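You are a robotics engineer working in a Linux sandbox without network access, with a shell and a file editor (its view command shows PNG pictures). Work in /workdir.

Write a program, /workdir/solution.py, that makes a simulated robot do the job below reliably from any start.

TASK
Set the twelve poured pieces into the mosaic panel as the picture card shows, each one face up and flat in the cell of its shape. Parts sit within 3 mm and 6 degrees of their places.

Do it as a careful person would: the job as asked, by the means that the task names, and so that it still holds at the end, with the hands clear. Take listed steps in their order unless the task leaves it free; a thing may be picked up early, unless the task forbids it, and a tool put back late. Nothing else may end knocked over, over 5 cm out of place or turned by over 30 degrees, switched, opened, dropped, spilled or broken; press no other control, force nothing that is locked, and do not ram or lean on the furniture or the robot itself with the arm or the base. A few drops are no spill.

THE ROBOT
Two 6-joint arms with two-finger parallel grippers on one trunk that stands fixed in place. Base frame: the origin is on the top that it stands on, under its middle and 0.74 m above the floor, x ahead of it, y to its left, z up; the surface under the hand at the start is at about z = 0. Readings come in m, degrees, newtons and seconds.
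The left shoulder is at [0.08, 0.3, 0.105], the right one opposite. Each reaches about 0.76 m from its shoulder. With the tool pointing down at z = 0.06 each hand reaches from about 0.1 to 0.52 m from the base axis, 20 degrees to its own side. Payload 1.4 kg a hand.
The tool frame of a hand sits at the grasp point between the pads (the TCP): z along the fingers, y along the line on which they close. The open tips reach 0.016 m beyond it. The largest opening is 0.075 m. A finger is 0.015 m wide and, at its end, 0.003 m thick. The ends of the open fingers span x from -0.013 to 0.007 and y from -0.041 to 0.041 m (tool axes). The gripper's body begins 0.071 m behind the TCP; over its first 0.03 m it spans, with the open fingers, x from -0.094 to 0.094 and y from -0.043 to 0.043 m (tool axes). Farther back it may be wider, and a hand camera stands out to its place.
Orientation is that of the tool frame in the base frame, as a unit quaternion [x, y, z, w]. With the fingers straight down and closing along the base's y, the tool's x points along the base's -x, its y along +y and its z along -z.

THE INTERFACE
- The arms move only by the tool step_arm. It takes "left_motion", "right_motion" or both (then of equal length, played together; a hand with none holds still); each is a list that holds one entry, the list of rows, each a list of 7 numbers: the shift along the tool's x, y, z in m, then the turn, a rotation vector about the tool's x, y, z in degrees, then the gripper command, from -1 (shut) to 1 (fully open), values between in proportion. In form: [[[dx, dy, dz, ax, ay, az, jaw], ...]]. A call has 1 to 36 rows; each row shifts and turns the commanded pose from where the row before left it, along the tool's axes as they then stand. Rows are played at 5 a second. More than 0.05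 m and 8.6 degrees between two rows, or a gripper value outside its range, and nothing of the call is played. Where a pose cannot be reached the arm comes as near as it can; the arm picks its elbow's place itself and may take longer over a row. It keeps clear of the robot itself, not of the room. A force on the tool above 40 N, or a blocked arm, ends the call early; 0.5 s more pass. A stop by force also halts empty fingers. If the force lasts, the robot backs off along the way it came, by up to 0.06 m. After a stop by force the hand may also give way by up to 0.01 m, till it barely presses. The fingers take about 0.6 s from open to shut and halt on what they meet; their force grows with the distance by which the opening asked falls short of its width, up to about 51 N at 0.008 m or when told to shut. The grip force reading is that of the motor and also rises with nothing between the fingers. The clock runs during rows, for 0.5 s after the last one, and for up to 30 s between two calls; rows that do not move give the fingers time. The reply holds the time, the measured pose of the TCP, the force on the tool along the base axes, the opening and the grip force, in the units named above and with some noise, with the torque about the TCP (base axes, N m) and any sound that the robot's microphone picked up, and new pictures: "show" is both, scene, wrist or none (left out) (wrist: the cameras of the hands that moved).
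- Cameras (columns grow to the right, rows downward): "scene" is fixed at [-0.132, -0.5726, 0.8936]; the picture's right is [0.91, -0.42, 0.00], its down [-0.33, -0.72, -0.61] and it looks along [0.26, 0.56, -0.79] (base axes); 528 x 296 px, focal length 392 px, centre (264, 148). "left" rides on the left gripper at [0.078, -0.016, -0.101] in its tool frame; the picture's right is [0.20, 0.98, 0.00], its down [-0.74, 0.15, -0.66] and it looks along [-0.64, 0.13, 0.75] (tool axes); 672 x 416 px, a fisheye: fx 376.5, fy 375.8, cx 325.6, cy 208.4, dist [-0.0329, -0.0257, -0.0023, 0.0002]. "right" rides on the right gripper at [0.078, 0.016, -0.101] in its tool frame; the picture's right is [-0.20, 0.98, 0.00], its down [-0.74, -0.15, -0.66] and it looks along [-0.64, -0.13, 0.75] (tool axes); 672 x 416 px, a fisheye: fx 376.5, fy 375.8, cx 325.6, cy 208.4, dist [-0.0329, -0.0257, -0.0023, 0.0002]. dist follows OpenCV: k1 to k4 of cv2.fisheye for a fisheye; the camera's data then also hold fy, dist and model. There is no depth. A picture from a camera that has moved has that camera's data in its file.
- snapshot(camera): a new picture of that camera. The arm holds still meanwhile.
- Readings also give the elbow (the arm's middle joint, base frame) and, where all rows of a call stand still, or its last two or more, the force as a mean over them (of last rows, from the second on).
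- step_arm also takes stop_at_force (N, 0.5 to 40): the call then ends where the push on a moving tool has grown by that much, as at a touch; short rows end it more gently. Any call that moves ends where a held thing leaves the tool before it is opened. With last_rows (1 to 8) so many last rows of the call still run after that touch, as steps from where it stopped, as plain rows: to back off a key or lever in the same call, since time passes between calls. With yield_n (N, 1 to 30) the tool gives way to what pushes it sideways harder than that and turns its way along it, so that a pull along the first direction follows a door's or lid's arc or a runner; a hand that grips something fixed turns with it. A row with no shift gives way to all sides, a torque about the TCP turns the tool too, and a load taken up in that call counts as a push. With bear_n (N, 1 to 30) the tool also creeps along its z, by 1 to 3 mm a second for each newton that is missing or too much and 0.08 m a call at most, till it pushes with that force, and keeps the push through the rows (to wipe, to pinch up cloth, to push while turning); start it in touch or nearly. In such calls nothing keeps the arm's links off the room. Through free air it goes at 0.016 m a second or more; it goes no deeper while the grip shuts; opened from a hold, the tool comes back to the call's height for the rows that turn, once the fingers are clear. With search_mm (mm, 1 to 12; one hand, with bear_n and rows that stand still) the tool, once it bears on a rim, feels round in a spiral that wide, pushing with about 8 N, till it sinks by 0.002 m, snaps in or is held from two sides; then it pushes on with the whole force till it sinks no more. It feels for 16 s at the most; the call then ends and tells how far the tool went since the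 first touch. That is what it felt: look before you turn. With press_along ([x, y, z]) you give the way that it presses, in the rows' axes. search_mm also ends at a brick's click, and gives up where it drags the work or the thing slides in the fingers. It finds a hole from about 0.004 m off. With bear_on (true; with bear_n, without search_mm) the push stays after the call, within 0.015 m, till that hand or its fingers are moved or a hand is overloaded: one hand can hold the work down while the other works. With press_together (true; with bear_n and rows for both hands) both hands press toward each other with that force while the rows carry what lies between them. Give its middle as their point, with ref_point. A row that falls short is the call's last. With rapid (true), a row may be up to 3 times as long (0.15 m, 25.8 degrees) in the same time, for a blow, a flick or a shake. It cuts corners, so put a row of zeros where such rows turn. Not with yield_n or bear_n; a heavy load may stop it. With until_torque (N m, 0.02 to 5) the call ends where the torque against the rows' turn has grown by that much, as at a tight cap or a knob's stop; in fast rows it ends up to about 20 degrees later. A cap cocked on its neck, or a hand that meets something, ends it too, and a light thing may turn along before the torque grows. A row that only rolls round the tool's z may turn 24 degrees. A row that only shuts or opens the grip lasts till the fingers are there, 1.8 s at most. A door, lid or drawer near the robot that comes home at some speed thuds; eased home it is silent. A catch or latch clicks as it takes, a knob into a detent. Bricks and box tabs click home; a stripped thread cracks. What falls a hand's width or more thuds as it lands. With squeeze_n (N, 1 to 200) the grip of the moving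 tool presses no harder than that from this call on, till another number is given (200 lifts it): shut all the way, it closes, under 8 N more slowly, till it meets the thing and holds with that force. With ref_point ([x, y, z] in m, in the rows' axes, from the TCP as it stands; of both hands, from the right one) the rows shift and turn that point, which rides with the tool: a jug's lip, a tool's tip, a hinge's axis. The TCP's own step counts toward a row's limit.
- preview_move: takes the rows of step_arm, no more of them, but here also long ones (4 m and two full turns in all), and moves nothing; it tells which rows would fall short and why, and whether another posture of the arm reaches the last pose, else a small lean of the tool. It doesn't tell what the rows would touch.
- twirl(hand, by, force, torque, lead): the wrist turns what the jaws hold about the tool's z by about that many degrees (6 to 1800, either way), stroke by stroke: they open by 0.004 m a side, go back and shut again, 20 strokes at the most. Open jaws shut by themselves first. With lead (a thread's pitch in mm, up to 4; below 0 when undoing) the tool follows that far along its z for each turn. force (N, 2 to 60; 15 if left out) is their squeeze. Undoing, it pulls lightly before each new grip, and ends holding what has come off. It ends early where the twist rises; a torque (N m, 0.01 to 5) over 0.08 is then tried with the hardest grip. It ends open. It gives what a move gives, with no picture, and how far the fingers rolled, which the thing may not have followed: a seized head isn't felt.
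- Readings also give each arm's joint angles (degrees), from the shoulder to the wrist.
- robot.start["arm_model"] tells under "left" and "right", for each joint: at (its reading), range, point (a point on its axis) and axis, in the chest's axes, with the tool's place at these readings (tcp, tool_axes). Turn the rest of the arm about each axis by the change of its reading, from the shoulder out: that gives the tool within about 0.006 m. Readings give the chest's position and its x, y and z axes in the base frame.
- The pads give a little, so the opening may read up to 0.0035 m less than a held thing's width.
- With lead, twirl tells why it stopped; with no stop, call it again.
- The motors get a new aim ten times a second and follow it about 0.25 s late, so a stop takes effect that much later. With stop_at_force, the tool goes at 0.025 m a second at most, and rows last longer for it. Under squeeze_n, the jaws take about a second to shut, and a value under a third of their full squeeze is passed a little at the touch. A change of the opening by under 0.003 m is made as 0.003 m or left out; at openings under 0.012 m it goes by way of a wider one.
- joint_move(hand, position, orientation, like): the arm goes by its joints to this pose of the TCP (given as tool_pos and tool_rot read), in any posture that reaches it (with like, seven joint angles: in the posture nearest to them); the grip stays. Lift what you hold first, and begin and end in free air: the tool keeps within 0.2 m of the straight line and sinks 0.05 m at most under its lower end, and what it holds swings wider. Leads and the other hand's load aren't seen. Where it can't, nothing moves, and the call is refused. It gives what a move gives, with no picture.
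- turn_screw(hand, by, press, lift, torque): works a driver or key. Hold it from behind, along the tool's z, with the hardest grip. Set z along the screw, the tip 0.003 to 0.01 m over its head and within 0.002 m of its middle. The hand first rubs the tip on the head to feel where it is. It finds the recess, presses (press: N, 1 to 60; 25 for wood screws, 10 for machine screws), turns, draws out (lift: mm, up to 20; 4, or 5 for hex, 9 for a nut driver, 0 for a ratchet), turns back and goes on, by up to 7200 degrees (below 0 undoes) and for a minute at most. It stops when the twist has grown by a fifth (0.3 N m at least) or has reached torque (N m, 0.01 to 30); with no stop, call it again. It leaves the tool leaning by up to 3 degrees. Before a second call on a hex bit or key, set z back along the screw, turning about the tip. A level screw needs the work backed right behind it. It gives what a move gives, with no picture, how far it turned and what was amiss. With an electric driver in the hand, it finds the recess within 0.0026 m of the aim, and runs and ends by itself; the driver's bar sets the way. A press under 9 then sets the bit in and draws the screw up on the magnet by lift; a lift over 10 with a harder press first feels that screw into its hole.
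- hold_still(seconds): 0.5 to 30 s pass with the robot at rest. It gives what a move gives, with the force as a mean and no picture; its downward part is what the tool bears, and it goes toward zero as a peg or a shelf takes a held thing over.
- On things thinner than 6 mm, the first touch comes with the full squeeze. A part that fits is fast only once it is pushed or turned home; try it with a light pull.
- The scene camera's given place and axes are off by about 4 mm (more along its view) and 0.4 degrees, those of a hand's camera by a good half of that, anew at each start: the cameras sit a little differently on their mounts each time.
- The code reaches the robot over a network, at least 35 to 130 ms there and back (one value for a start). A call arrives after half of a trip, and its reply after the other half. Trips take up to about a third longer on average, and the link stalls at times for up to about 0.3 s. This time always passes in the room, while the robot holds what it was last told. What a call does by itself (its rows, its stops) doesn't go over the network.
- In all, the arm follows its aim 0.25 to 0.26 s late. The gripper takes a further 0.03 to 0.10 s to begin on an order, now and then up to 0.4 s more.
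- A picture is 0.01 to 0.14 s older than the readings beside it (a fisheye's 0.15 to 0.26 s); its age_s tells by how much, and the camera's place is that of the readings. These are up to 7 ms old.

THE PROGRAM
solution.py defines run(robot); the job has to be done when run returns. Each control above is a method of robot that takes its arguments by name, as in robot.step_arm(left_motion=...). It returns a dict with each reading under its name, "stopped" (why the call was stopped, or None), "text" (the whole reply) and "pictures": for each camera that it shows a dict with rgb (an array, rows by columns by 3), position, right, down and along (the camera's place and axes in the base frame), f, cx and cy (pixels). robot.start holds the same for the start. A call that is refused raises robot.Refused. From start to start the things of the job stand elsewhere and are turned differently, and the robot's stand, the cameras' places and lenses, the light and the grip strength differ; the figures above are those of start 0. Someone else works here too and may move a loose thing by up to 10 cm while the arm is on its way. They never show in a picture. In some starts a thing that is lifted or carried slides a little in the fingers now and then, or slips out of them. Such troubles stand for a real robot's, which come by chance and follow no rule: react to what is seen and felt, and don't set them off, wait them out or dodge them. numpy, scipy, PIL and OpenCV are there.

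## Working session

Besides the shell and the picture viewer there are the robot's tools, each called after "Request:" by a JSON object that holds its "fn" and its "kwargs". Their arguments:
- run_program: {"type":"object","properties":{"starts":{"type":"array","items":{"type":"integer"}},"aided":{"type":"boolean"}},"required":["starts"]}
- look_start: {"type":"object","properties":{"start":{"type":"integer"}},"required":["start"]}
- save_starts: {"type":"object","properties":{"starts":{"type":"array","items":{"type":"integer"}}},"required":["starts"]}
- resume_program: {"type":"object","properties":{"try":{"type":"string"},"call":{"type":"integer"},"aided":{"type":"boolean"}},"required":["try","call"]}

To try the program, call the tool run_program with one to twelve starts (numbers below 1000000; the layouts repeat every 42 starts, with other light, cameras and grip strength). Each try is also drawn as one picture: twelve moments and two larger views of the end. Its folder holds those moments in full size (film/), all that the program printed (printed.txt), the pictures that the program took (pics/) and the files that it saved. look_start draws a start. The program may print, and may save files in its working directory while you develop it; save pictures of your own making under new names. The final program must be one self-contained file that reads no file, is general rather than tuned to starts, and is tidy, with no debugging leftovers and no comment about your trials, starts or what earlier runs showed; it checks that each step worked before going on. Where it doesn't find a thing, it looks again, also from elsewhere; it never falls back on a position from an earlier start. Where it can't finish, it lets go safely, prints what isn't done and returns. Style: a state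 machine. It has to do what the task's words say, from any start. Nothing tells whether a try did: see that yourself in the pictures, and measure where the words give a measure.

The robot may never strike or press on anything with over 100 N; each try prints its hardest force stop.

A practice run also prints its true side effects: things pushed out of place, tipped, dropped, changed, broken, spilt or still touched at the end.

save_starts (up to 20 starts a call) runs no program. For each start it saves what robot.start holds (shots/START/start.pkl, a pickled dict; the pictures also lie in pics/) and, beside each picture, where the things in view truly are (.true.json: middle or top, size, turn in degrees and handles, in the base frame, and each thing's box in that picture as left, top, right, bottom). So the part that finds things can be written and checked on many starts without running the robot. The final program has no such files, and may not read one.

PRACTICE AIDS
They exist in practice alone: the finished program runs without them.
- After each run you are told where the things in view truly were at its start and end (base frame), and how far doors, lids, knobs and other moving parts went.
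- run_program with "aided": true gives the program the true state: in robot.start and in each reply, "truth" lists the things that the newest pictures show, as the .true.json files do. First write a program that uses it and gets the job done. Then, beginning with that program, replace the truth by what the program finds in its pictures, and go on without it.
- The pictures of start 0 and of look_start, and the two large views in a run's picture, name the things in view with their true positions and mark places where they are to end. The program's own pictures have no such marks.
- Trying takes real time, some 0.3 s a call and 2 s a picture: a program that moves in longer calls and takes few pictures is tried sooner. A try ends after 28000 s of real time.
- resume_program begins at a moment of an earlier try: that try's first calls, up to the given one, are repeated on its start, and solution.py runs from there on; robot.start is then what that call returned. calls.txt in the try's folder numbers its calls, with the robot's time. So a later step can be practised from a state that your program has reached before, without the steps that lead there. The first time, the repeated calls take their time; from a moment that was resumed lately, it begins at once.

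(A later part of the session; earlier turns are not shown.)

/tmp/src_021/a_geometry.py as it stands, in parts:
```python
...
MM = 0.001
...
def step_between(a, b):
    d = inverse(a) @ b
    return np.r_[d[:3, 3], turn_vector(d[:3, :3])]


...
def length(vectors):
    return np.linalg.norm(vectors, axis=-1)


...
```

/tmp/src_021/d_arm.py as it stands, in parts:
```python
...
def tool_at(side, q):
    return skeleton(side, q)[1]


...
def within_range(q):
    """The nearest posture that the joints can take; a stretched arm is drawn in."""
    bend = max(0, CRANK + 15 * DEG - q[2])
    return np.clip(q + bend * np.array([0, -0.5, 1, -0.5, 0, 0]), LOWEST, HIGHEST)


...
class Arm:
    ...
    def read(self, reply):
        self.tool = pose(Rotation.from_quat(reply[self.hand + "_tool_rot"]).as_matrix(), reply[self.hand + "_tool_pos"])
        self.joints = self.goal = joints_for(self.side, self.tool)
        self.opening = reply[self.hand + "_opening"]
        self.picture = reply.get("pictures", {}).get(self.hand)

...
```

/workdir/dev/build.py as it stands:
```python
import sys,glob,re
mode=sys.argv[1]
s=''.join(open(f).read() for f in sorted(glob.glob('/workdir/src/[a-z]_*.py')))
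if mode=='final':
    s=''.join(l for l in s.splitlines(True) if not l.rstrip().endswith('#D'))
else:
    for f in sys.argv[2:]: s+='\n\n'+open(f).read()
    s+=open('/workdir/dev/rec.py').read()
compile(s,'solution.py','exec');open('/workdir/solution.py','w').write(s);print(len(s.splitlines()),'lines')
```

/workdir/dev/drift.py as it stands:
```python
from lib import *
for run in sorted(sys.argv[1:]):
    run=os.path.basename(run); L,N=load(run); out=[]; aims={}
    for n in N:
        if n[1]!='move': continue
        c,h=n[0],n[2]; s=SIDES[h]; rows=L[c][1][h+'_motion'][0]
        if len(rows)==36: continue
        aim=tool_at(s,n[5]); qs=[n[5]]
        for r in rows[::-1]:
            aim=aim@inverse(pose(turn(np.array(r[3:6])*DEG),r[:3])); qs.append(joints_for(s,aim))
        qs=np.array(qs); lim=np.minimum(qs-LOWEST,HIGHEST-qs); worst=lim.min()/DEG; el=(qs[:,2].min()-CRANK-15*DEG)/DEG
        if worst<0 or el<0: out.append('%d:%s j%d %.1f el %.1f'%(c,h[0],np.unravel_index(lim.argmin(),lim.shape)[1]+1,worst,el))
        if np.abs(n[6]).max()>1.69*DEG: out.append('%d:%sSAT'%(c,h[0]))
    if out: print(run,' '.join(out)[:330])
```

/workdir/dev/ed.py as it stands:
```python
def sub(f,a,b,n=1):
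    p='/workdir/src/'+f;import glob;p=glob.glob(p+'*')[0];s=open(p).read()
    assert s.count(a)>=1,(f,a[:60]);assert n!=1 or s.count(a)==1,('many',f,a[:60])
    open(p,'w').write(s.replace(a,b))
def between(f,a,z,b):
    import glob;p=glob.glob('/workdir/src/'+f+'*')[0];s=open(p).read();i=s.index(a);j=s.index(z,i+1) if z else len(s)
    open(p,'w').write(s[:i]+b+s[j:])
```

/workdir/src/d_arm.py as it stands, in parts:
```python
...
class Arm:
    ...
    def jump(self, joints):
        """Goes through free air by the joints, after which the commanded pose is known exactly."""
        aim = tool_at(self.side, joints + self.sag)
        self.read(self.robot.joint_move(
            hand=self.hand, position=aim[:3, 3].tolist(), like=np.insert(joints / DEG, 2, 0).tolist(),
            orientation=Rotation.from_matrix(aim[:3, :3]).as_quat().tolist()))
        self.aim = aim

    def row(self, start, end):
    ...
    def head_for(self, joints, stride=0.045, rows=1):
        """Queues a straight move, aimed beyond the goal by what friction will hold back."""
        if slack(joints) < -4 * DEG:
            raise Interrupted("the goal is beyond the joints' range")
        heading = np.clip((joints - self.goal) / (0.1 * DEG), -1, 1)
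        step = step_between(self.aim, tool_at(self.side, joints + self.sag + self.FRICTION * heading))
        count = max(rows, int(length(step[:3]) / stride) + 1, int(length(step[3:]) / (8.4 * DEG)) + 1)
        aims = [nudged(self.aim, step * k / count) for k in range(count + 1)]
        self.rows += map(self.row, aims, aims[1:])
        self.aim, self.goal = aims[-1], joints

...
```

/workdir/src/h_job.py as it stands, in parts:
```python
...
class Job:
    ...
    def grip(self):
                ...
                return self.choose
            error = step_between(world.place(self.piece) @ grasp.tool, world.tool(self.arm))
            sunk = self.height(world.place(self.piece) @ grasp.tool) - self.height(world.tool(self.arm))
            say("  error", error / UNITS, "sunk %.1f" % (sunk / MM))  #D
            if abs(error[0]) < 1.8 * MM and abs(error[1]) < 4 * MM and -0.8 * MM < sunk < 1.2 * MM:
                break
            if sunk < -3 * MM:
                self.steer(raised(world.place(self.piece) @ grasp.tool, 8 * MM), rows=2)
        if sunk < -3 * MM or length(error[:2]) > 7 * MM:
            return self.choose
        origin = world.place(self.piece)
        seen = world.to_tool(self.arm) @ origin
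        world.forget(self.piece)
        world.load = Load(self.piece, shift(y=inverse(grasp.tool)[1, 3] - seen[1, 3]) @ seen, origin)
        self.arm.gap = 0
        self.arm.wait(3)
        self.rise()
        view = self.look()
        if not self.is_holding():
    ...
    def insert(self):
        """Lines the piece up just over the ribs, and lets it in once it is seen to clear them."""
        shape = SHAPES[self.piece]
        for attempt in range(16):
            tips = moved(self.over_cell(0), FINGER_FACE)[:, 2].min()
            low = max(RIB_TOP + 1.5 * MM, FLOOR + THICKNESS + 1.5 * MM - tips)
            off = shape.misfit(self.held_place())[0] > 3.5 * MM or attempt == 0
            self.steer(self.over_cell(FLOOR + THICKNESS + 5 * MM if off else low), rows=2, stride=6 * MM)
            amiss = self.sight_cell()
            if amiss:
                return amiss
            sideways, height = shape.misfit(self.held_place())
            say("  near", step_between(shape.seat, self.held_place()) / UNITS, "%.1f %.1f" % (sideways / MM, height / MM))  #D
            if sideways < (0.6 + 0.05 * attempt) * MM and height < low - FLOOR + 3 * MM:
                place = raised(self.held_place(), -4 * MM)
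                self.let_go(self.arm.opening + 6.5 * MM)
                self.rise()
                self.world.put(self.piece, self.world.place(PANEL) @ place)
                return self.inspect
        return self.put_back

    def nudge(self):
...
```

```bash
cd /workdir; python - <<'EOF'
import sys; sys.path.insert(0, "/workdir/dev")
from ed import *
sub("d_", """        step = step_between(self.aim, tool_at(self.side, joints + self.sag + self.FRICTION * heading))
""", """        beyond = within_range(joints + self.sag + self.FRICTION * heading)
        step = step_between(self.aim, tool_at(self.side, beyond))
""")
sub("d_", """        aim = tool_at(self.side, joints + self.sag)
        self.read(self.robot.joint_move(""", """        aim = tool_at(self.side, within_range(joints))
        self.read(self.robot.joint_move(""")
sub("d_", """.as_quat().tolist()))
        self.aim = aim
""", """.as_quat().tolist()))
        self.aim, self.sag = aim, np.zeros(6)
""")
sub("h_", """        if sunk < -3 * MM or length(error[:2]) > 7 * MM:
            return self.choose
""", """        if sunk < -3 * MM or length(error[:2]) > 7 * MM:
            return self.recover
""")
sub("h_", """                return self.inspect
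        return self.put_back
""", """                return self.inspect
        return self.recover
""")
EOF
python dev/lint.py; python dev/build.py dev; diff <(cat /tmp/src_021/*) <(cat src/*)
```

```text
undefined set()
2231 lines
2339 lines
620c620
<         aim = tool_at(self.side, joints + self.sag)
---
>         aim = tool_at(self.side, within_range(joints))
624c624
<         self.aim = aim
---
>         self.aim, self.sag = aim, np.zeros(6)
644c644,645
<         step = step_between(self.aim, tool_at(self.side, joints + self.sag + self.FRICTION * heading))
---
>         beyond = within_range(joints + self.sag + self.FRICTION * heading)
>         step = step_between(self.aim, tool_at(self.side, beyond))
1720,1722c1721,1736
<     def rubs(self, piece):
<         """Plans that slide a piece home which rests on the ribs round its cell."""
<         if not self.world.near_seat(piece) or self.failures(piece, Touch) >= 2 + 2 * self.failures(piece, Grasp):
---
>     def stroke(self, piece, touch):
>         """The tool's first and last pose for pushing a piece off a rib, the tips just over its neighbours."""
>         outline, seat = SHAPES[piece].outline, self.world.seat(piece)
>         corners = moved(inverse(seat) @ self.world.place(piece), at_height(outline.corners, 0))
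>         ends = np.stack([corners, np.roll(corners, -1, axis=0)], 1)
>         beyond = (ends[..., :2] * outline.normals[:, None]).sum(2) - outline.offsets[:, None]
>         caught = (beyond + 0.4 * ends[..., 2]).clip(0) + MM
>         side = np.argmax(caught.max(1) + 0.3 * caught.min(1))
>         out, tips = outline.normals[side], moved(touch.tool, FINGERTIPS)[:, :2]
>         point = np.average([outline.corners[side], outline.ends[side]], 0, caught[side]) - tips.mean(0)
>         return [seat @ shift(*(point + out * (np.ptp(tips @ out) / 2 + by)), 1.5 * MM) @ touch.tool
>                 for by in (beyond[side].max() + 9 * MM, -7 * MM)]
> 
>     def nudges(self, piece):
>         """Plans that push a piece home which has caught on the ribs round its cell."""
>         if not self.world.near_seat(piece) or self.failures(piece, Touch) >= 3 + 2 * self.failures(piece, Grasp):
1724c1738,1739
<         return self.leading_to(self.world.seat(piece), self.picks(piece, TOUCHES, self.world.place(piece)))
---
>         return cheapest(pick._replace(cost=pick.cost + self.rate(pick.side, self.stroke(piece, pick.grasp)[0], 0))
>                         for pick in self.picks(piece, TOUCHES, self.world.place(piece)))
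1928c1943
<             plans = cheapest(plan for piece in pieces for plan in planner.rubs(piece))
---
>             plans = cheapest(plan for piece in pieces for plan in planner.nudges(piece))
2008c2023,2025
<         return self.slide if isinstance(self.plan.grasp, Touch) else self.grip
---
>         if isinstance(self.plan.grasp, Grasp):
>             return self.grip
>         return self.nudge if self.plan.spot is None else self.slide
2034c2051
<             return self.choose
---
>             return self.recover
2102c2119,2135
<         return self.put_back
---
>         return self.recover
> 
>     def nudge(self):
>         """Pushes the piece off the rib on which it has caught, with the shut fingertips."""
>         world, touch = self.world, self.plan.grasp
>         for height in (10 * MM, 0):
>             self.steer(raised(self.planner.stroke(self.piece, touch)[0], height), stride=0.02, rows=2)
>             self.belief.loosen(PANEL, 0.3 * MM)
>             if not world.track(self.look(), PANEL):
>                 return self.choose
>         first, last = self.planner.stroke(self.piece, touch)
>         for tool in (first, last, last, first):
>             self.steer(tool, stride=4 * MM, rows=2)
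>         self.arm.play(look=False, free=False)
>         self.belief.loosen(PANEL, 2 * MM)
>         self.travel_above(world.seat(self.piece) @ touch.tool)
>         return self.inspect
2105c2138
<         """Presses the shut fingertips on the piece and slides it to its spot, circling if that is its cell."""
---
>         """Presses the shut fingertips on the piece and slides it to its spot."""
2114,2118d2146
<         if world.near_seat(self.piece):
<             for k in range(14):
<                 circling = shift(*about_z(k * np.pi / 3)[:2, 0] * 3 * MM * (k < 13))
<                 self.steer(raised(circling @ way @ place @ touch.tool, -PRESS - k * 0.25 * MM))
<             self.belief.loosen(PANEL, 2 * MM)
```

Request:
{"fn": "run_program", "kwargs": {"starts": [112,113,114,115,116,117,118,119,120,121,122,123], "aided": true}}

```text
start 112: the program ran to its end; ended at 447 s after 166 calls; force stops 0; side effects: none; picture: runs/024_start112/film.png
truly, at the start (base frame, m): mosaic panel middle [0.35, 0.04, 0.011], turned -90.0 degrees; poured mosaic piece middle [0.471, -0.159, 0.008], turned 111.0 degrees; poured mosaic piece middle [0.451, 0.306, 0.008], turned -94.0 degrees; poured mosaic piece middle [0.349, -0.184, 0.008], turned 37.0 degrees; poured mosaic piece middle [0.19, 0.013, 0.008], turned 109.0 degrees; poured mosaic piece middle [0.237, -0.325, 0.008], turned 65.0 degrees; poured mosaic piece middle [0.166, 0.39, 0.008], turned 92.0 degrees; poured mosaic piece middle [0.266, 0.269, 0.008], turned -44.0 degrees; poured mosaic piece middle [0.16, 0.178, 0.008], turned 51.0 degrees; poured mosaic piece middle [0.169, -0.1, 0.008], turned -127.0 degrees; poured mosaic piece middle [0.334, -0.312, 0.008], turned -86.0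 degrees; poured mosaic piece middle [0.407, 0.395, 0.008], turned 127.0 degrees; poured mosaic piece middle [0.493, 0.046, 0.008], turned 6.0 degrees; grooved mold wall middle [0.38, -0.42, 0.02], turned -180.0 degrees; grooved mold wall middle [0.38, -0.495, 0.02], turned -180.0 degrees; paint bottle middle [0.64, 0.41, 0.093], turned -100.0 degrees
truly, at the end (base frame, m): mosaic panel middle [0.35, 0.04, 0.011], turned -90.0 degrees; poured mosaic piece middle [0.302, 0.115, 0.022], turned -90.0 degrees; poured mosaic piece middle [0.305, 0.071, 0.022], turned -90.0 degrees; poured mosaic piece middle [0.297, 0.021, 0.022], turned -90.0 degrees; poured mosaic piece middle [0.305, -0.032, 0.022], turned -90.0 degrees; poured mosaic piece middle [0.353, 0.112, 0.022], turned -90.0 degrees; poured mosaic piece middle [0.355, 0.058, 0.022], turned -90.0 degrees; poured mosaic piece middle [0.34, 0.012, 0.022], turned -90.0 degrees; poured mosaic piece middle [0.36, -0.034, 0.022], turned -90.0 degrees; poured mosaic piece middle [0.401, 0.12, 0.022], turned -90.0 degrees; poured mosaic piece middle [0.399, 0.072, 0.022], turned -90.0 degrees; poured mosaic piece middle [0.396, 0.019, 0.022], turned -90.0 degrees; poured mosaic piece middle [0.402, -0.029, 0.022], turned -90.0 degrees; grooved mold wall middle [0.38, -0.42, 0.02], turned -180.0 degrees; grooved mold wall middle [0.38, -0.495, 0.02], turned -180.0 degrees; mold base plate middle [0.34, -0.72, 0.038], turned -90.0 degrees
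All twelve pieces are set.
{'begin': 1, 'survey': 1, 'choose': 16, 'reach': 15, 'grip': 15, 'carry': 12, 'insert': 12, 'inspect': 14, 'check': 1, 'finish': 1} cpu 39 MB 239
[]

start 113: the program ran to its end; ended at 396 s after 149 calls; force stops 0; side effects: none; picture: runs/024_start113/film.png
truly, at the start (base frame, m): mosaic panel middle [0.396, 0.257, 0.011], turned 3.0 degrees; poured mosaic piece middle [0.112, 0.051, 0.008], turned -38.0 degrees; poured mosaic piece middle [0.351, 0.42, 0.008], turned 112.0 degrees; poured mosaic piece middle [0.166, -0.03, 0.008], turned -16.0 degrees; poured mosaic piece middle [0.232, 0.414, 0.008], turned 1.0 degrees; poured mosaic piece middle [0.28, -0.136, 0.008], turned -68.0 degrees; poured mosaic piece middle [0.451, 0.411, 0.008], turned 63.0 degrees; poured mosaic piece middle [0.156, 0.317, 0.008], turned -11.0 degrees; poured mosaic piece middle [0.509, -0.095, 0.008], turned 51.0 degrees; poured mosaic piece middle [0.373, 0.012, 0.008], turned -78.0 degrees; poured mosaic piece middle [0.397, 0.557, 0.008], turned -4.0 degrees; poured mosaic piece middle [0.253, 0.106, 0.008], turned 78.0 degrees; grooved mold wall middle [0.38, -0.295, 0.02], turned -180.0 degrees; grooved mold wall middle [0.38, -0.22, 0.02], turned -180.0 degrees; round mold core middle [0.47, -0.44, 0.009], turned -90.0 degrees; picture card middle [0.644, 0.259, 0.133], turned -90.0 degrees
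truly, at the end (base frame, m): mosaic panel middle [0.396, 0.257, 0.011], turned 3.0 degrees; poured mosaic piece middle [0.325, 0.204, 0.022], turned 3.0 degrees; poured mosaic piece middle [0.369, 0.211, 0.022], turned 3.0 degrees; poured mosaic piece middle [0.419, 0.206, 0.022], turned 2.0 degrees; poured mosaic piece middle [0.47, 0.216, 0.022], turned 3.0 degrees; poured mosaic piece middle [0.324, 0.256, 0.022], turned 3.0 degrees; poured mosaic piece middle [0.378, 0.261, 0.022], turned 3.0 degrees; poured mosaic piece middle [0.425, 0.25, 0.022], turned 3.0 degrees; poured mosaic piece middle [0.469, 0.273, 0.022], turned 2.0 degrees; poured mosaic piece middle [0.314, 0.303, 0.022], turned 3.0 degrees; poured mosaic piece middle [0.36, 0.304, 0.022], turned 3.0 degrees; poured mosaic piece middle [0.416, 0.304, 0.022], turned 3.0 degrees; poured mosaic piece middle [0.463, 0.313, 0.022], turned 4.0 degrees; mold base plate middle [0.34, -0.52, 0.038], turned -90.0 degrees; grooved mold wall middle [0.38, -0.295, 0.02], turned -180.0 degrees; round mold core middle [0.47, -0.44, 0.009], turned -90.0 degrees
All twelve pieces are set.
{'begin': 1, 'survey': 1, 'choose': 17, 'reach': 14, 'grip': 14, 'carry': 12, 'insert': 12, 'inspect': 14, 'check': 2, 'search': 1, 'finish': 1} cpu 32 MB 239
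[]

start 114: the program ran to its end; ended at 423 s after 167 calls; force stops 0; side effects: none; picture: runs/024_start114/film.png
truly, at the start (base frame, m): mosaic panel middle [0.287, 0.229, 0.011], turned -86.0 degrees; poured mosaic piece middle [0.237, -0.013, 0.008], turned 38.0 degrees; poured mosaic piece middle [0.226, 0.45, 0.008], turned 135.0 degrees; poured mosaic piece middle [0.396, -0.199, 0.008], turned -165.0 degrees; poured mosaic piece middle [0.432, 0.544, 0.008], turned -87.0 degrees; poured mosaic piece middle [0.282, -0.122, 0.008], turned -75.0 degrees; poured mosaic piece middle [0.248, 0.558, 0.008], turned 119.0 degrees; poured mosaic piece middle [0.103, 0.451, 0.008], turned 83.0 degrees; poured mosaic piece middle [0.023, -0.116, 0.008], turned 154.0 degrees; poured mosaic piece middle [0.15, 0.023, 0.008], turned 156.0 degrees; poured mosaic piece middle [0.122, 0.55, 0.008], turned -165.0 degrees; poured mosaic piece middle [0.439, 0.125, 0.008], turned -85.0 degrees; grooved mold wall middle [0.33, -0.27, 0.02], turned -180.0 degrees; grooved mold wall middle [0.33, -0.345, 0.02], turned -180.0 degrees; picture card middle [0.58, 0.217, 0.133], turned -91.0 degrees; round mold core middle [0.42, -0.49, 0.009], turned -90.0 degrees
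truly, at the end (base frame, m): mosaic panel middle [0.287, 0.229, 0.011], turned -86.0 degrees; poured mosaic piece middle [0.233, 0.299, 0.022], turned -86.0 degrees; poured mosaic piece middle [0.24, 0.256, 0.022], turned -85.0 degrees; poured mosaic piece middle [0.236, 0.204, 0.022], turned -86.0 degrees; poured mosaic piece middle [0.248, 0.155, 0.022], turned -85.0 degrees; poured mosaic piece middle [0.284, 0.301, 0.022], turned -86.0 degrees; poured mosaic piece middle [0.291, 0.248, 0.022], turned -86.0 degrees; poured mosaic piece middle [0.279, 0.2, 0.022], turned -85.0 degrees; poured mosaic piece middle [0.303, 0.156, 0.022], turned -86.0 degrees; poured mosaic piece middle [0.332, 0.311, 0.022], turned -86.0 degrees; poured mosaic piece middle [0.333, 0.265, 0.022], turned -86.0 degrees; poured mosaic piece middle [0.334, 0.211, 0.022], turned -86.0 degrees; poured mosaic piece middle [0.344, 0.164, 0.022], turned -85.0 degrees; grooved mold wall middle [0.33, -0.345, 0.02], turned -180.0 degrees; mold base plate middle [0.29, -0.57, 0.038], turned -90.0 degrees; grooved mold wall middle [0.33, -0.27, 0.02], turned -180.0 degrees
All twelve pieces are set.
{'begin': 1, 'survey': 1, 'choose': 16, 'reach': 15, 'grip': 15, 'carry': 12, 'insert': 12, 'inspect': 13, 'recover': 2, 'check': 1, 'finish': 1} cpu 32 MB 240
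['30   interrupted: stopped in row 8 (left hand): the held thing left th', '71   interrupted: stopped in row 9 (left hand): the held thing left th']

start 115: the program ran to its end; ended at 398 s after 163 calls; force stops 0; side effects: none; picture: runs/024_start115/film.png
truly, at the start (base frame, m): mosaic panel middle [0.394, 0.159, 0.011], turned 96.0 degrees; poured mosaic piece middle [0.11, 0.015, 0.008], turned -4.0 degrees; poured mosaic piece middle [0.369, 0.52, 0.008], turned -113.0 degrees; poured mosaic piece middle [0.442, -0.116, 0.008], turned 148.0 degrees; poured mosaic piece middle [0.12, 0.426, 0.008], turned 107.0 degrees; poured mosaic piece middle [0.265, 0.344, 0.008], turned 35.0 degrees; poured mosaic piece middle [0.368, 0.342, 0.008], turned -85.0 degrees; poured mosaic piece middle [0.468, 0.463, 0.008], turned 98.0 degrees; poured mosaic piece middle [0.28, -0.166, 0.008], turned 163.0 degrees; poured mosaic piece middle [0.217, 0.084, 0.008], turned -152.0 degrees; poured mosaic piece middle [0.156, 0.327, 0.008], turned -151.0 degrees; poured mosaic piece middle [0.34, -0.061, 0.008], turned -37.0 degrees; grooved mold wall middle [0.38, -0.32, 0.02], turned -180.0 degrees; grooved mold wall middle [0.38, -0.395, 0.02], turned -180.0 degrees; picture card middle [0.607, 0.146, 0.133], turned -91.0 degrees; round mold core middle [0.47, -0.54, 0.009], turned -90.0 degrees
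truly, at the end (base frame, m): mosaic panel middle [0.394, 0.159, 0.011], turned 96.0 degrees; poured mosaic piece middle [0.45, 0.089, 0.022], turned 96.0 degrees; poured mosaic piece middle [0.442, 0.134, 0.022], turned 95.0 degrees; poured mosaic piece middle [0.445, 0.185, 0.022], turned 96.0 degrees; poured mosaic piece middle [0.431, 0.234, 0.022], turned 96.0 degrees; poured mosaic piece middle [0.397, 0.087, 0.022], turned 96.0 degrees; poured mosaic piece middle [0.39, 0.14, 0.022], turned 96.0 degrees; poured mosaic piece middle [0.4, 0.188, 0.022], turned 96.0 degrees; poured mosaic piece middle [0.376, 0.231, 0.022], turned 96.0 degrees; poured mosaic piece middle [0.351, 0.076, 0.022], turned 96.0 degrees; poured mosaic piece middle [0.348, 0.122, 0.022], turned 96.0 degrees; poured mosaic piece middle [0.347, 0.177, 0.022], turned 96.0 degrees; poured mosaic piece middle [0.334, 0.222, 0.022], turned 96.0 degrees; grooved mold wall middle [0.38, -0.395, 0.02], turned -180.0 degrees; grooved mold wall middle [0.38, -0.32, 0.02], turned -180.0 degrees; mold base plate middle [0.34, -0.62, 0.038], turned -90.0 degrees
All twelve pieces are set.
{'begin': 1, 'survey': 1, 'choose': 15, 'reach': 14, 'grip': 14, 'carry': 12, 'insert': 12, 'inspect': 14, 'check': 1, 'finish': 1} cpu 34 MB 240
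[]

start 116: the program ran to its end; ended at 441 s after 171 calls; force stops 0; side effects: none; picture: runs/024_start116/film.png
truly, at the start (base frame, m): mosaic panel middle [0.391, -0.037, 0.011], turned 175.0 degrees; poured mosaic piece middle [0.233, -0.407, 0.008], turned -51.0 degrees; poured mosaic piece middle [0.558, 0.265, 0.008], turned -171.0 degrees; poured mosaic piece middle [0.364, -0.198, 0.008], turned -171.0 degrees; poured mosaic piece middle [0.349, 0.257, 0.008], turned 27.0 degrees; poured mosaic piece middle [0.135, -0.203, 0.008], turned -165.0 degrees; poured mosaic piece middle [0.461, 0.357, 0.008], turned 165.0 degrees; poured mosaic piece middle [0.451, 0.199, 0.008], turned 153.0 degrees; poured mosaic piece middle [0.261, 0.132, 0.008], turned -72.0 degrees; poured mosaic piece middle [0.302, -0.297, 0.008], turned -27.0 degrees; poured mosaic piece middle [0.183, -0.056, 0.008], turned 136.0 degrees; poured mosaic piece middle [0.214, 0.354, 0.008], turned 118.0 degrees; poured mosaic piece middle [0.251, -0.185, 0.008], turned 106.0 degrees; grooved mold wall middle [0.38, -0.47, 0.02], turned -180.0 degrees; paint bottle middle [0.64, 0.36, 0.093], turned -100.0 degrees; grooved mold wall middle [0.38, -0.545, 0.02], turned -180.0 degrees
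truly, at the end (base frame, m): mosaic panel middle [0.391, -0.037, 0.011], turned 175.0 degrees; poured mosaic piece middle [0.47, 0.005, 0.022], turned 175.0 degrees; poured mosaic piece middle [0.425, 0.004, 0.022], turned 176.0 degrees; poured mosaic piece middle [0.375, 0.018, 0.022], turned 175.0 degrees; poured mosaic piece middle [0.324, 0.014, 0.022], turned 175.0 degrees; poured mosaic piece middle [0.462, -0.047, 0.022], turned 174.0 degrees; poured mosaic piece middle [0.408, -0.044, 0.022], turned 175.0 degrees; poured mosaic piece middle [0.364, -0.026, 0.022], turned 174.0 degrees; poured mosaic piece middle [0.316, -0.042, 0.022], turned 175.0 degrees; poured mosaic piece middle [0.465, -0.095, 0.022], turned 175.0 degrees; poured mosaic piece middle [0.419, -0.088, 0.022], turned 175.0 degrees; poured mosaic piece middle [0.365, -0.081, 0.022], turned 175.0 degrees; poured mosaic piece middle [0.317, -0.083, 0.022], turned 175.0 degrees; grooved mold wall middle [0.38, -0.47, 0.02], turned -180.0 degrees; grooved mold wall middle [0.38, -0.545, 0.02], turned -180.0 degrees; round mold core middle [0.47, -0.69, 0.009], turned -90.0 degrees
All twelve pieces are set.
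{'begin': 1, 'survey': 1, 'choose': 17, 'reach': 16, 'grip': 13, 'carry': 12, 'insert': 12, 'inspect': 13, 'check': 1, 'finish': 1} cpu 39 MB 240
[]

start 117: the program ran to its end; ended at 418 s after 161 calls; force stops 0; side effects: none; picture: runs/024_start117/film.png
truly, at the start (base frame, m): mosaic panel middle [0.35, 0.14, 0.011], turned -90.0 degrees; poured mosaic piece middle [0.493, 0.21, 0.008], turned 166.0 degrees; poured mosaic piece middle [0.422, 0.323, 0.008], turned -117.0 degrees; poured mosaic piece middle [0.495, -0.198, 0.008], turned 165.0 degrees; poured mosaic piece middle [0.206, 0.221, 0.008], turned 121.0 degrees; poured mosaic piece middle [0.073, -0.141, 0.008], turned 4.0 degrees; poured mosaic piece middle [0.553, 0.461, 0.008], turned -63.0 degrees; poured mosaic piece middle [0.433, 0.462, 0.008], turned -160.0 degrees; poured mosaic piece middle [0.336, 0.348, 0.008], turned -4.0 degrees; poured mosaic piece middle [0.26, -0.229, 0.008], turned -89.0 degrees; poured mosaic piece middle [0.185, 0.445, 0.008], turned 61.0 degrees; poured mosaic piece middle [0.466, -0.013, 0.008], turned -164.0 degrees; grooved mold wall middle [0.38, -0.32, 0.02], turned -180.0 degrees; grooved mold wall middle [0.38, -0.395, 0.02], turned -180.0 degrees; round mold core middle [0.47, -0.54, 0.009], turned -90.0 degrees; picture card middle [0.644, 0.096, 0.133], turned -89.0 degrees
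truly, at the end (base frame, m): mosaic panel middle [0.35, 0.14, 0.011], turned -90.0 degrees; poured mosaic piece middle [0.301, 0.215, 0.022], turned -90.0 degrees; poured mosaic piece middle [0.305, 0.171, 0.022], turned -90.0 degrees; poured mosaic piece middle [0.297, 0.119, 0.022], turned -91.0 degrees; poured mosaic piece middle [0.305, 0.068, 0.022], turned -90.0 degrees; poured mosaic piece middle [0.353, 0.212, 0.022], turned -91.0 degrees; poured mosaic piece middle [0.356, 0.159, 0.022], turned -90.0 degrees; poured mosaic piece middle [0.341, 0.112, 0.022], turned -90.0 degrees; poured mosaic piece middle [0.362, 0.066, 0.022], turned -90.0 degrees; poured mosaic piece middle [0.401, 0.219, 0.022], turned -90.0 degrees; poured mosaic piece middle [0.399, 0.173, 0.022], turned -90.0 degrees; poured mosaic piece middle [0.395, 0.118, 0.022], turned -89.0 degrees; poured mosaic piece middle [0.402, 0.071, 0.022], turned -90.0 degrees; grooved mold wall middle [0.38, -0.395, 0.02], turned -180.0 degrees; grooved mold wall middle [0.38, -0.32, 0.02], turned -180.0 degrees; mold base plate middle [0.34, -0.62, 0.038], turned -90.0 degrees
All twelve pieces are set.
{'begin': 1, 'survey': 1, 'choose': 17, 'reach': 16, 'grip': 15, 'carry': 12, 'insert': 12, 'inspect': 15, 'check': 1, 'finish': 1} cpu 38 MB 240
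[]

start 118: the program ran to its end; ended at 432 s after 165 calls; force stops 0; side effects: none; picture: runs/024_start118/film.png
truly, at the start (base frame, m): mosaic panel middle [0.347, -0.077, 0.011], turned -90.0 degrees; poured mosaic piece middle [0.321, -0.283, 0.008], turned -96.0 degrees; poured mosaic piece middle [0.353, 0.333, 0.008], turned 113.0 degrees; poured mosaic piece middle [0.42, -0.434, 0.008], turned 143.0 degrees; poured mosaic piece middle [0.493, -0.026, 0.008], turned 120.0 degrees; poured mosaic piece middle [0.185, -0.395, 0.008], turned -15.0 degrees; poured mosaic piece middle [0.119, 0.184, 0.008], turned -3.0 degrees; poured mosaic piece middle [0.487, 0.123, 0.008], turned -167.0 degrees; poured mosaic piece middle [0.202, -0.212, 0.008], turned 64.0 degrees; poured mosaic piece middle [0.468, -0.263, 0.008], turned 106.0 degrees; poured mosaic piece middle [0.195, -0.025, 0.008], turned 140.0 degrees; poured mosaic piece middle [0.324, 0.208, 0.008], turned 4.0 degrees; poured mosaic piece middle [0.507, -0.111, 0.008], turned 78.0 degrees; grooved mold wall middle [0.38, -0.52, 0.02], turned -180.0 degrees; paint bottle middle [0.64, 0.31, 0.093], turned -100.0 degrees; paint bottle middle [0.67, 0.39, 0.093], turned -80.0 degrees
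truly, at the end (base frame, m): mosaic panel middle [0.347, -0.077, 0.011], turned -90.0 degrees; poured mosaic piece middle [0.297, -0.003, 0.022], turned -89.0 degrees; poured mosaic piece middle [0.301, -0.046, 0.022], turned -90.0 degrees; poured mosaic piece middle [0.295, -0.097, 0.022], turned -90.0 degrees; poured mosaic piece middle [0.302, -0.149, 0.022], turned -89.0 degrees; poured mosaic piece middle [0.35, -0.004, 0.022], turned -90.0 degrees; poured mosaic piece middle [0.353, -0.059, 0.022], turned -89.0 degrees; poured mosaic piece middle [0.338, -0.105, 0.022], turned -89.0 degrees; poured mosaic piece middle [0.358, -0.151, 0.022], turned -90.0 degrees; poured mosaic piece middle [0.397, 0.003, 0.022], turned -90.0 degrees; poured mosaic piece middle [0.396, -0.044, 0.022], turned -90.0 degrees; poured mosaic piece middle [0.392, -0.099, 0.022], turned -89.0 degrees; poured mosaic piece middle [0.4, -0.145, 0.022], turned -90.0 degrees; grooved mold wall middle [0.38, -0.52, 0.02], turned -180.0 degrees; grooved mold wall middle [0.38, -0.595, 0.02], turned -180.0 degrees; paint bottle middle [0.64, 0.31, 0.093], turned -100.0 degrees
All twelve pieces are set.
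{'begin': 1, 'survey': 1, 'choose': 15, 'reach': 14, 'grip': 13, 'carry': 12, 'insert': 12, 'inspect': 13, 'check': 1, 'finish': 1} cpu 34 MB 240
[]

start 119: the program ran to its end; ended at 349 s after 143 calls; force stops 0; side effects: none; picture: runs/024_start119/film.png
truly, at the start (base frame, m): mosaic panel middle [0.265, 0.032, 0.011], turned 152.0 degrees; poured mosaic piece middle [0.21, -0.327, 0.008], turned -150.0 degrees; poured mosaic piece middle [0.41, 0.379, 0.008], turned 11.0 degrees; poured mosaic piece middle [0.19, -0.203, 0.008], turned 61.0 degrees; poured mosaic piece middle [0.57, 0.301, 0.008], turned 147.0 degrees; poured mosaic piece middle [0.319, -0.266, 0.008], turned -152.0 degrees; poured mosaic piece middle [0.215, 0.371, 0.008], turned -18.0 degrees; poured mosaic piece middle [0.418, 0.264, 0.008], turned 41.0 degrees; poured mosaic piece middle [0.445, -0.017, 0.008], turned -178.0 degrees; poured mosaic piece middle [0.486, -0.339, 0.008], turned 109.0 degrees; poured mosaic piece middle [0.418, -0.19, 0.008], turned 125.0 degrees; poured mosaic piece middle [0.269, 0.212, 0.008], turned -105.0 degrees; poured mosaic piece middle [0.577, -0.27, 0.008], turned -169.0 degrees; grooved mold wall middle [0.38, -0.42, 0.02], turned -180.0 degrees; grooved mold wall middle [0.38, -0.495, 0.02], turned -180.0 degrees; paint bottle middle [0.64, 0.41, 0.093], turned -100.0 degrees
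truly, at the end (base frame, m): mosaic panel middle [0.265, 0.032, 0.011], turned 152.0 degrees; poured mosaic piece middle [0.354, 0.04, 0.022], turned 152.0 degrees; poured mosaic piece middle [0.313, 0.058, 0.022], turned 152.0 degrees; poured mosaic piece middle [0.273, 0.089, 0.022], turned 152.0 degrees; poured mosaic piece middle [0.224, 0.105, 0.022], turned 152.0 degrees; poured mosaic piece middle [0.327, -0.005, 0.022], turned 152.0 degrees; poured mosaic piece middle [0.279, 0.018, 0.022], turned 152.0 degrees; poured mosaic piece middle [0.245, 0.053, 0.022], turned 152.0 degrees; poured mosaic piece middle [0.195, 0.058, 0.022], turned 152.0 degrees; poured mosaic piece middle [0.312, -0.049, 0.022], turned 152.0 degrees; poured mosaic piece middle [0.271, -0.027, 0.022], turned 152.0 degrees; poured mosaic piece middle [0.225, 0.003, 0.022], turned 151.0 degrees; poured mosaic piece middle [0.179, 0.02, 0.022], turned 152.0 degrees; grooved mold wall middle [0.38, -0.42, 0.02], turned -180.0 degrees; grooved mold wall middle [0.38, -0.495, 0.02], turned -180.0 degrees; mold base plate middle [0.34, -0.72, 0.038], turned -90.0 degrees
All twelve pieces are set.
{'begin': 1, 'survey': 1, 'choose': 13, 'reach': 12, 'grip': 12, 'carry': 12, 'insert': 12, 'inspect': 12, 'check': 1, 'finish': 1} cpu 30 MB 240
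[]

start 120: the program ran to its end; ended at 467 s after 187 calls; force stops 0; side effects: none; picture: runs/024_start120/film.png
truly, at the start (base frame, m): mosaic panel middle [0.396, 0.048, 0.011], turned -78.0 degrees; poured mosaic piece middle [0.26, -0.361, 0.008], turned -160.0 degrees; poured mosaic piece middle [0.496, 0.364, 0.008], turned -121.0 degrees; poured mosaic piece middle [0.346, -0.192, 0.008], turned -107.0 degrees; poured mosaic piece middle [0.163, 0.142, 0.008], turned 46.0 degrees; poured mosaic piece middle [0.091, -0.076, 0.008], turned -65.0 degrees; poured mosaic piece middle [0.375, 0.233, 0.008], turned -48.0 degrees; poured mosaic piece middle [0.382, 0.346, 0.008], turned -114.0 degrees; poured mosaic piece middle [0.206, 0.276, 0.008], turned 104.0 degrees; poured mosaic piece middle [0.275, -0.154, 0.008], turned -163.0 degrees; poured mosaic piece middle [0.179, -0.288, 0.008], turned -166.0 degrees; poured mosaic piece middle [0.223, 0.364, 0.008], turned -77.0 degrees; poured mosaic piece middle [0.402, -0.298, 0.008], turned -135.0 degrees; grooved mold wall middle [0.38, -0.42, 0.02], turned -180.0 degrees; grooved mold wall middle [0.38, -0.495, 0.02], turned -180.0 degrees; paint bottle middle [0.64, 0.41, 0.093], turned -100.0 degrees
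truly, at the end (base frame, m): mosaic panel middle [0.396, 0.048, 0.011], turned -78.0 degrees; poured mosaic piece middle [0.333, 0.111, 0.022], turned -79.0 degrees; poured mosaic piece middle [0.346, 0.068, 0.022], turned -79.0 degrees; poured mosaic piece middle [0.348, 0.017, 0.022], turned -78.0 degrees; poured mosaic piece middle [0.367, -0.032, 0.022], turned -78.0 degrees; poured mosaic piece middle [0.384, 0.119, 0.022], turned -79.0 degrees; poured mosaic piece middle [0.398, 0.066, 0.022], turned -78.0 degrees; poured mosaic piece middle [0.392, 0.019, 0.022], turned -78.0 degrees; poured mosaic piece middle [0.422, -0.022, 0.022], turned -78.0 degrees; poured mosaic piece middle [0.429, 0.135, 0.022], turned -79.0 degrees; poured mosaic piece middle [0.438, 0.09, 0.022], turned -78.0 degrees; poured mosaic piece middle [0.445, 0.036, 0.022], turned -80.0 degrees; poured mosaic piece middle [0.461, -0.011, 0.022], turned -78.0 degrees; grooved mold wall middle [0.38, -0.42, 0.02], turned -180.0 degrees; grooved mold wall middle [0.38, -0.495, 0.02], turned -180.0 degrees; mold base plate middle [0.34, -0.72, 0.038], turned -90.0 degrees
All twelve pieces are set.
{'begin': 1, 'survey': 1, 'choose': 16, 'search': 1, 'reach': 14, 'grip': 14, 'carry': 12, 'insert': 12, 'inspect': 14, 'check': 1, 'finish': 1} cpu 38 MB 240
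[]

start 121: the program ran to its end; ended at 483 s after 184 calls; force stops 0; side effects: none; picture: runs/024_start121/film.png
truly, at the start (base frame, m): mosaic panel middle [0.35, 0.34, 0.011], turned -90.0 degrees; poured mosaic piece middle [0.435, 0.132, 0.008], turned 116.0 degrees; poured mosaic piece middle [0.361, 0.736, 0.008], turned -6.0 degrees; poured mosaic piece middle [0.466, 0.038, 0.008], turned -26.0 degrees; poured mosaic piece middle [0.256, 0.697, 0.008], turned -158.0 degrees; poured mosaic piece middle [0.346, 0.155, 0.008], turned -56.0 degrees; poured mosaic piece middle [0.235, 0.608, 0.008], turned 31.0 degrees; poured mosaic piece middle [0.596, 0.619, 0.008], turned -2.0 degrees; poured mosaic piece middle [0.209, 0.469, 0.008], turned -60.0 degrees; poured mosaic piece middle [0.477, 0.347, 0.008], turned 26.0 degrees; poured mosaic piece middle [0.204, 0.352, 0.008], turned -5.0 degrees; poured mosaic piece middle [0.073, 0.459, 0.008], turned -11.0 degrees; poured mosaic piece middle [0.619, 0.052, 0.008], turned 0.0 degrees; round mold core middle [0.47, -0.34, 0.009], turned -90.0 degrees; grooved mold wall middle [0.38, -0.195, 0.02], turned -180.0 degrees; mold base plate middle [0.34, -0.42, 0.038], turned -90.0 degrees
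truly, at the end (base frame, m): mosaic panel middle [0.35, 0.34, 0.011], turned -90.0 degrees; poured mosaic piece middle [0.3, 0.415, 0.022], turned -90.0 degrees; poured mosaic piece middle [0.305, 0.37, 0.022], turned -90.0 degrees; poured mosaic piece middle [0.297, 0.319, 0.022], turned -90.0 degrees; poured mosaic piece middle [0.305, 0.268, 0.022], turned -90.0 degrees; poured mosaic piece middle [0.353, 0.413, 0.022], turned -89.0 degrees; poured mosaic piece middle [0.356, 0.359, 0.022], turned -90.0 degrees; poured mosaic piece middle [0.341, 0.312, 0.022], turned -90.0 degrees; poured mosaic piece middle [0.361, 0.266, 0.022], turned -90.0 degrees; poured mosaic piece middle [0.4, 0.419, 0.022], turned -91.0 degrees; poured mosaic piece middle [0.399, 0.372, 0.022], turned -90.0 degrees; poured mosaic piece middle [0.395, 0.318, 0.022], turned -90.0 degrees; poured mosaic piece middle [0.402, 0.271, 0.022], turned -90.0 degrees; mold base plate middle [0.34, -0.42, 0.038], turned -90.0 degrees; mold divider middle [0.271, -0.655, 0.026], turned -90.0 degrees; mold divider middle [0.307, -0.655, 0.026], turned -90.0 degrees
All twelve pieces are set.
{'begin': 1, 'survey': 1, 'choose': 20, 'reach': 17, 'grip': 15, 'carry': 12, 'insert': 12, 'inspect': 17, 'slide': 2, 'check': 2, 'search': 1, 'finish': 1} cpu 43 MB 239
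[]

start 122: the program ran to its end; ended at 399 s after 162 calls; force stops 0; side effects: none; picture: runs/024_start122/film.png
truly, at the start (base frame, m): mosaic panel middle [0.312, 0.034, 0.011], turned 3.0 degrees; poured mosaic piece middle [0.471, -0.241, 0.008], turned -16.0 degrees; poured mosaic piece middle [0.535, 0.335, 0.008], turned 76.0 degrees; poured mosaic piece middle [0.587, -0.258, 0.008], turned 88.0 degrees; poured mosaic piece middle [0.366, 0.204, 0.008], turned 110.0 degrees; poured mosaic piece middle [0.296, -0.25, 0.008], turned -61.0 degrees; poured mosaic piece middle [0.271, 0.361, 0.008], turned 84.0 degrees; poured mosaic piece middle [0.483, 0.002, 0.008], turned 88.0 degrees; poured mosaic piece middle [0.192, 0.209, 0.008], turned -69.0 degrees; poured mosaic piece middle [0.37, -0.158, 0.008], turned 126.0 degrees; poured mosaic piece middle [0.285, -0.149, 0.008], turned 162.0 degrees; poured mosaic piece middle [0.368, 0.455, 0.008], turned 92.0 degrees; poured mosaic piece middle [0.406, -0.361, 0.008], turned 80.0 degrees; grooved mold wall middle [0.38, -0.42, 0.02], turned -180.0 degrees; grooved mold wall middle [0.38, -0.495, 0.02], turned -180.0 degrees; paint bottle middle [0.64, 0.41, 0.093], turned -100.0 degrees
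truly, at the end (base frame, m): mosaic panel middle [0.312, 0.034, 0.011], turned 3.0 degrees; poured mosaic piece middle [0.24, -0.019, 0.022], turned 3.0 degrees; poured mosaic piece middle [0.283, -0.012, 0.022], turned 3.0 degrees; poured mosaic piece middle [0.334, -0.019, 0.022], turned 3.0 degrees; poured mosaic piece middle [0.386, -0.008, 0.022], turned 3.0 degrees; poured mosaic piece middle [0.24, 0.033, 0.022], turned 2.0 degrees; poured mosaic piece middle [0.294, 0.039, 0.022], turned 3.0 degrees; poured mosaic piece middle [0.34, 0.025, 0.022], turned 3.0 degrees; poured mosaic piece middle [0.386, 0.047, 0.022], turned 3.0 degrees; poured mosaic piece middle [0.231, 0.08, 0.022], turned 3.0 degrees; poured mosaic piece middle [0.277, 0.081, 0.022], turned 4.0 degrees; poured mosaic piece middle [0.332, 0.08, 0.022], turned 3.0 degrees; poured mosaic piece middle [0.379, 0.09, 0.022], turned 3.0 degrees; grooved mold wall middle [0.38, -0.42, 0.02], turned -180.0 degrees; grooved mold wall middle [0.38, -0.495, 0.02], turned -180.0 degrees; mold base plate middle [0.34, -0.72, 0.038], turned -90.0 degrees
All twelve pieces are set.
{'begin': 1, 'survey': 1, 'choose': 15, 'reach': 14, 'grip': 13, 'carry': 12, 'insert': 12, 'inspect': 13, 'check': 1, 'finish': 1} cpu 32 MB 240
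[]

start 123: the program ran to its end; ended at 497 s after 197 calls; force stops 0; side effects: none; picture: runs/024_start123/film.png
truly, at the start (base frame, m): mosaic panel middle [0.35, -0.16, 0.011], turned -90.0 degrees; poured mosaic piece middle [0.212, -0.203, 0.008], turned -103.0 degrees; poured mosaic piece middle [0.592, 0.132, 0.008], turned -83.0 degrees; poured mosaic piece middle [0.486, -0.393, 0.008], turned 105.0 degrees; poured mosaic piece middle [0.097, 0.167, 0.008], turned -12.0 degrees; poured mosaic piece middle [0.321, -0.425, 0.008], turned -107.0 degrees; poured mosaic piece middle [0.243, 0.153, 0.008], turned -53.0 degrees; poured mosaic piece middle [0.444, 0.085, 0.008], turned -163.0 degrees; poured mosaic piece middle [0.084, -0.056, 0.008], turned 100.0 degrees; poured mosaic piece middle [0.495, -0.479, 0.008], turned -139.0 degrees; poured mosaic piece middle [0.169, -0.103, 0.008], turned -23.0 degrees; poured mosaic piece middle [0.414, 0.191, 0.008], turned 72.0 degrees; poured mosaic piece middle [0.499, -0.276, 0.008], turned 145.0 degrees; paint bottle middle [0.64, 0.21, 0.093], turned -100.0 degrees; paint bottle middle [0.67, 0.29, 0.093], turned -80.0 degrees; picture card middle [0.647, -0.145, 0.133], turned -90.0 degrees
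truly, at the end (base frame, m): mosaic panel middle [0.35, -0.16, 0.011], turned -90.0 degrees; poured mosaic piece middle [0.3, -0.085, 0.022], turned -90.0 degrees; poured mosaic piece middle [0.305, -0.129, 0.022], turned -90.0 degrees; poured mosaic piece middle [0.297, -0.179, 0.022], turned -89.0 degrees; poured mosaic piece middle [0.305, -0.231, 0.022], turned -90.0 degrees; poured mosaic piece middle [0.353, -0.088, 0.022], turned -90.0 degrees; poured mosaic piece middle [0.355, -0.142, 0.022], turned -90.0 degrees; poured mosaic piece middle [0.341, -0.188, 0.022], turned -90.0 degrees; poured mosaic piece middle [0.36, -0.234, 0.022], turned -90.0 degrees; poured mosaic piece middle [0.401, -0.08, 0.022], turned -90.0 degrees; poured mosaic piece middle [0.399, -0.127, 0.022], turned -90.0 degrees; poured mosaic piece middle [0.395, -0.181, 0.022], turned -90.0 degrees; poured mosaic piece middle [0.403, -0.23, 0.022], turned -90.0 degrees; grooved mold wall middle [0.38, -0.62, 0.02], turned -180.0 degrees; grooved mold wall middle [0.38, -0.695, 0.02], turned -180.0 degrees
All twelve pieces are set.
{'begin': 1, 'survey': 1, 'choose': 21, 'reach': 17, 'grip': 15, 'carry': 12, 'insert': 12, 'inspect': 16, 'search': 2, 'slide': 1, 'check': 2, 'finish': 1} cpu 48 MB 240
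[]
```

```bash
cd /workdir/dev; for r in ../runs/024_*; do echo $(basename $r); python brief.py $(basename $r) | grep -v "None.*: reach grip carry insert inspect$\|PANEL\|: reach grip lay_down inspect$\|begin survey missing$" | cut -c1-200; done; python drift.py ../runs/024_*
```

```text
024_start112
87 7 -1 Grasp 4.1 None [T@87 160 178 8 y51 t0]: reach grip
156 11 -1 Grasp 1.6 None [T@156 378 -189 8 y82 t0]: reach grip carry insert inspect check@164 finish
024_start113
130 8 1 Grasp 2.7 None [T@130 298 34 8 y78 t0]: reach grip carry insert inspect check@140 search@147 check@148 finish
024_start114
26 10 1 Grasp 0.8 None [T@26 122 550 8 y-165 t0]: reach grip !30( the held thing left the tool;) recover lost(10 [0.12 0.55 0. ])
66 8 1 Grasp 1.2 None [T@66 23 -116 8 y154 t0]: reach grip !71( the held thing left the tool;) recover lost(8 [ 0.03 -0.12 0. ])
153 2 1 Grasp 2.5 None [T@153 278 31 8 y-162 t0]: reach grip carry insert inspect check@163 finish
024_start115
128 2 1 Grasp 2.9 None [T@128 266 -79 8 y-120 t0]: reach grip carry slid insert inspect
147 10 1 Grasp 0.3 None [T@147 238 406 8 y129 t0]: reach grip carry insert inspect check@160 finish
024_start116
18 6 1 Grasp 0.9 None [T@18 451 199 8 y153 t0]: reach
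33 3 1 Grasp 1.4 None [T@33 349 257 8 y27 t0]: reach grip carry insert inspect askew([-0.04 0.71 2.89 1.53 1.22 -0.57] True)
47 3 -1 Touch 0.0 None [T@47 324 14 22 y175 t0]: reach
74 2 -1 Grasp 1.2 None [T@74 364 -198 8 y-171 t0]: reach grip carry insert inspect askew([ 3.64 -2.04 4.81 0.47 -2.38 -0.44] True)
82 2 1 Touch 0.2 None [T@82 375 18 22 y175 t0]: reach
159 4 -1 Grasp 1.6 None [T@159 195 -118 8 y161 t0]: reach grip carry insert inspect check@168 finish
024_start117
72 0 1 Grasp 1.5 None [T@72 493 210 8 y166 t0]: reach
148 8 1 Grasp 3.2 None [T@148 326 -44 8 y38 t0]: reach grip carry insert inspect check@157 finish
024_start118
28 4 -1 Grasp 2.3 None [T@28 185 -395 8 y-15 t0]: reach
149 3 -1 Grasp 2.5 None [T@149 143 59 8 y41 t0]: reach grip carry insert inspect check@159 finish
024_start119
127 3 1 Grasp 7.0 None [T@127 570 301 8 y147 t0]: reach grip carry insert inspect check@139 finish
024_start120
 begin survey missing search@18
168 9 1 Grasp 3.4 None [T@168 240 -105 8 y0 t0]: reach grip carry insert inspect check@182 finish
024_start121
147 6 1 Touch 15.8 [0.52 0.62] [T@147 596 619 8 y-2 t0]: reach slide inspect
152 6 1 Touch 18.7 [0.51 0.62] [T@152 595 619 8 y-2 t0]: reach slide inspect
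168 6 1 Grasp 0.4 None [T@168 322 120 8 y-39 t0]: reach grip carry insert inspect check@176 search@182 check@183 finish
024_start122
41 3 1 Grasp 1.8 None [T@41 366 204 8 y110 t0]: reach grip carry insert inspect askew([-0.2 0.74 2.02 0.03 0.5 0.46] True)
50 3 1 Touch 0.2 None [T@50 386 -8 22 y3 t0]: reach
148 2 -1 Grasp 0.7 None [T@148 453 -256 8 y0 t0]: reach grip carry insert inspect check@159 finish
024_start123
81 8 -1 Grasp 3.4 None [T@81 495 -479 8 y-139 t0]: reach grip carry slid insert inspect
124 7 -1 Grasp 5.9 [ 0.2 -0.12] [T@124 84 -56 8 y100 t0]: reach search@126
172 1 1 Touch 13.6 [0.51 0.15] [T@172 592 132 8 y-83 t0]: reach slide inspect
178 1 1 Grasp 2.2 None [T@178 517 134 8 y-82 t0]: reach grip carry insert inspect check@188 search@195 check@196 finish
024_start114 109:lSAT
024_start116 136:rSAT 137:rSAT
```

```bash
cd /workdir; python dev/lint.py; python dev/build.py final; grep -n '#D\|say(\|note(' solution.py | head; wc solution.py; python -c "import ast;ast.parse(open('solution.py').read())"; grep -n 'open(\|truth\|pickle\|start[0-9]' solution.py | head
```

```text
undefined set()
2231 lines
2231 lines
  2231  13095 110585 solution.py
```

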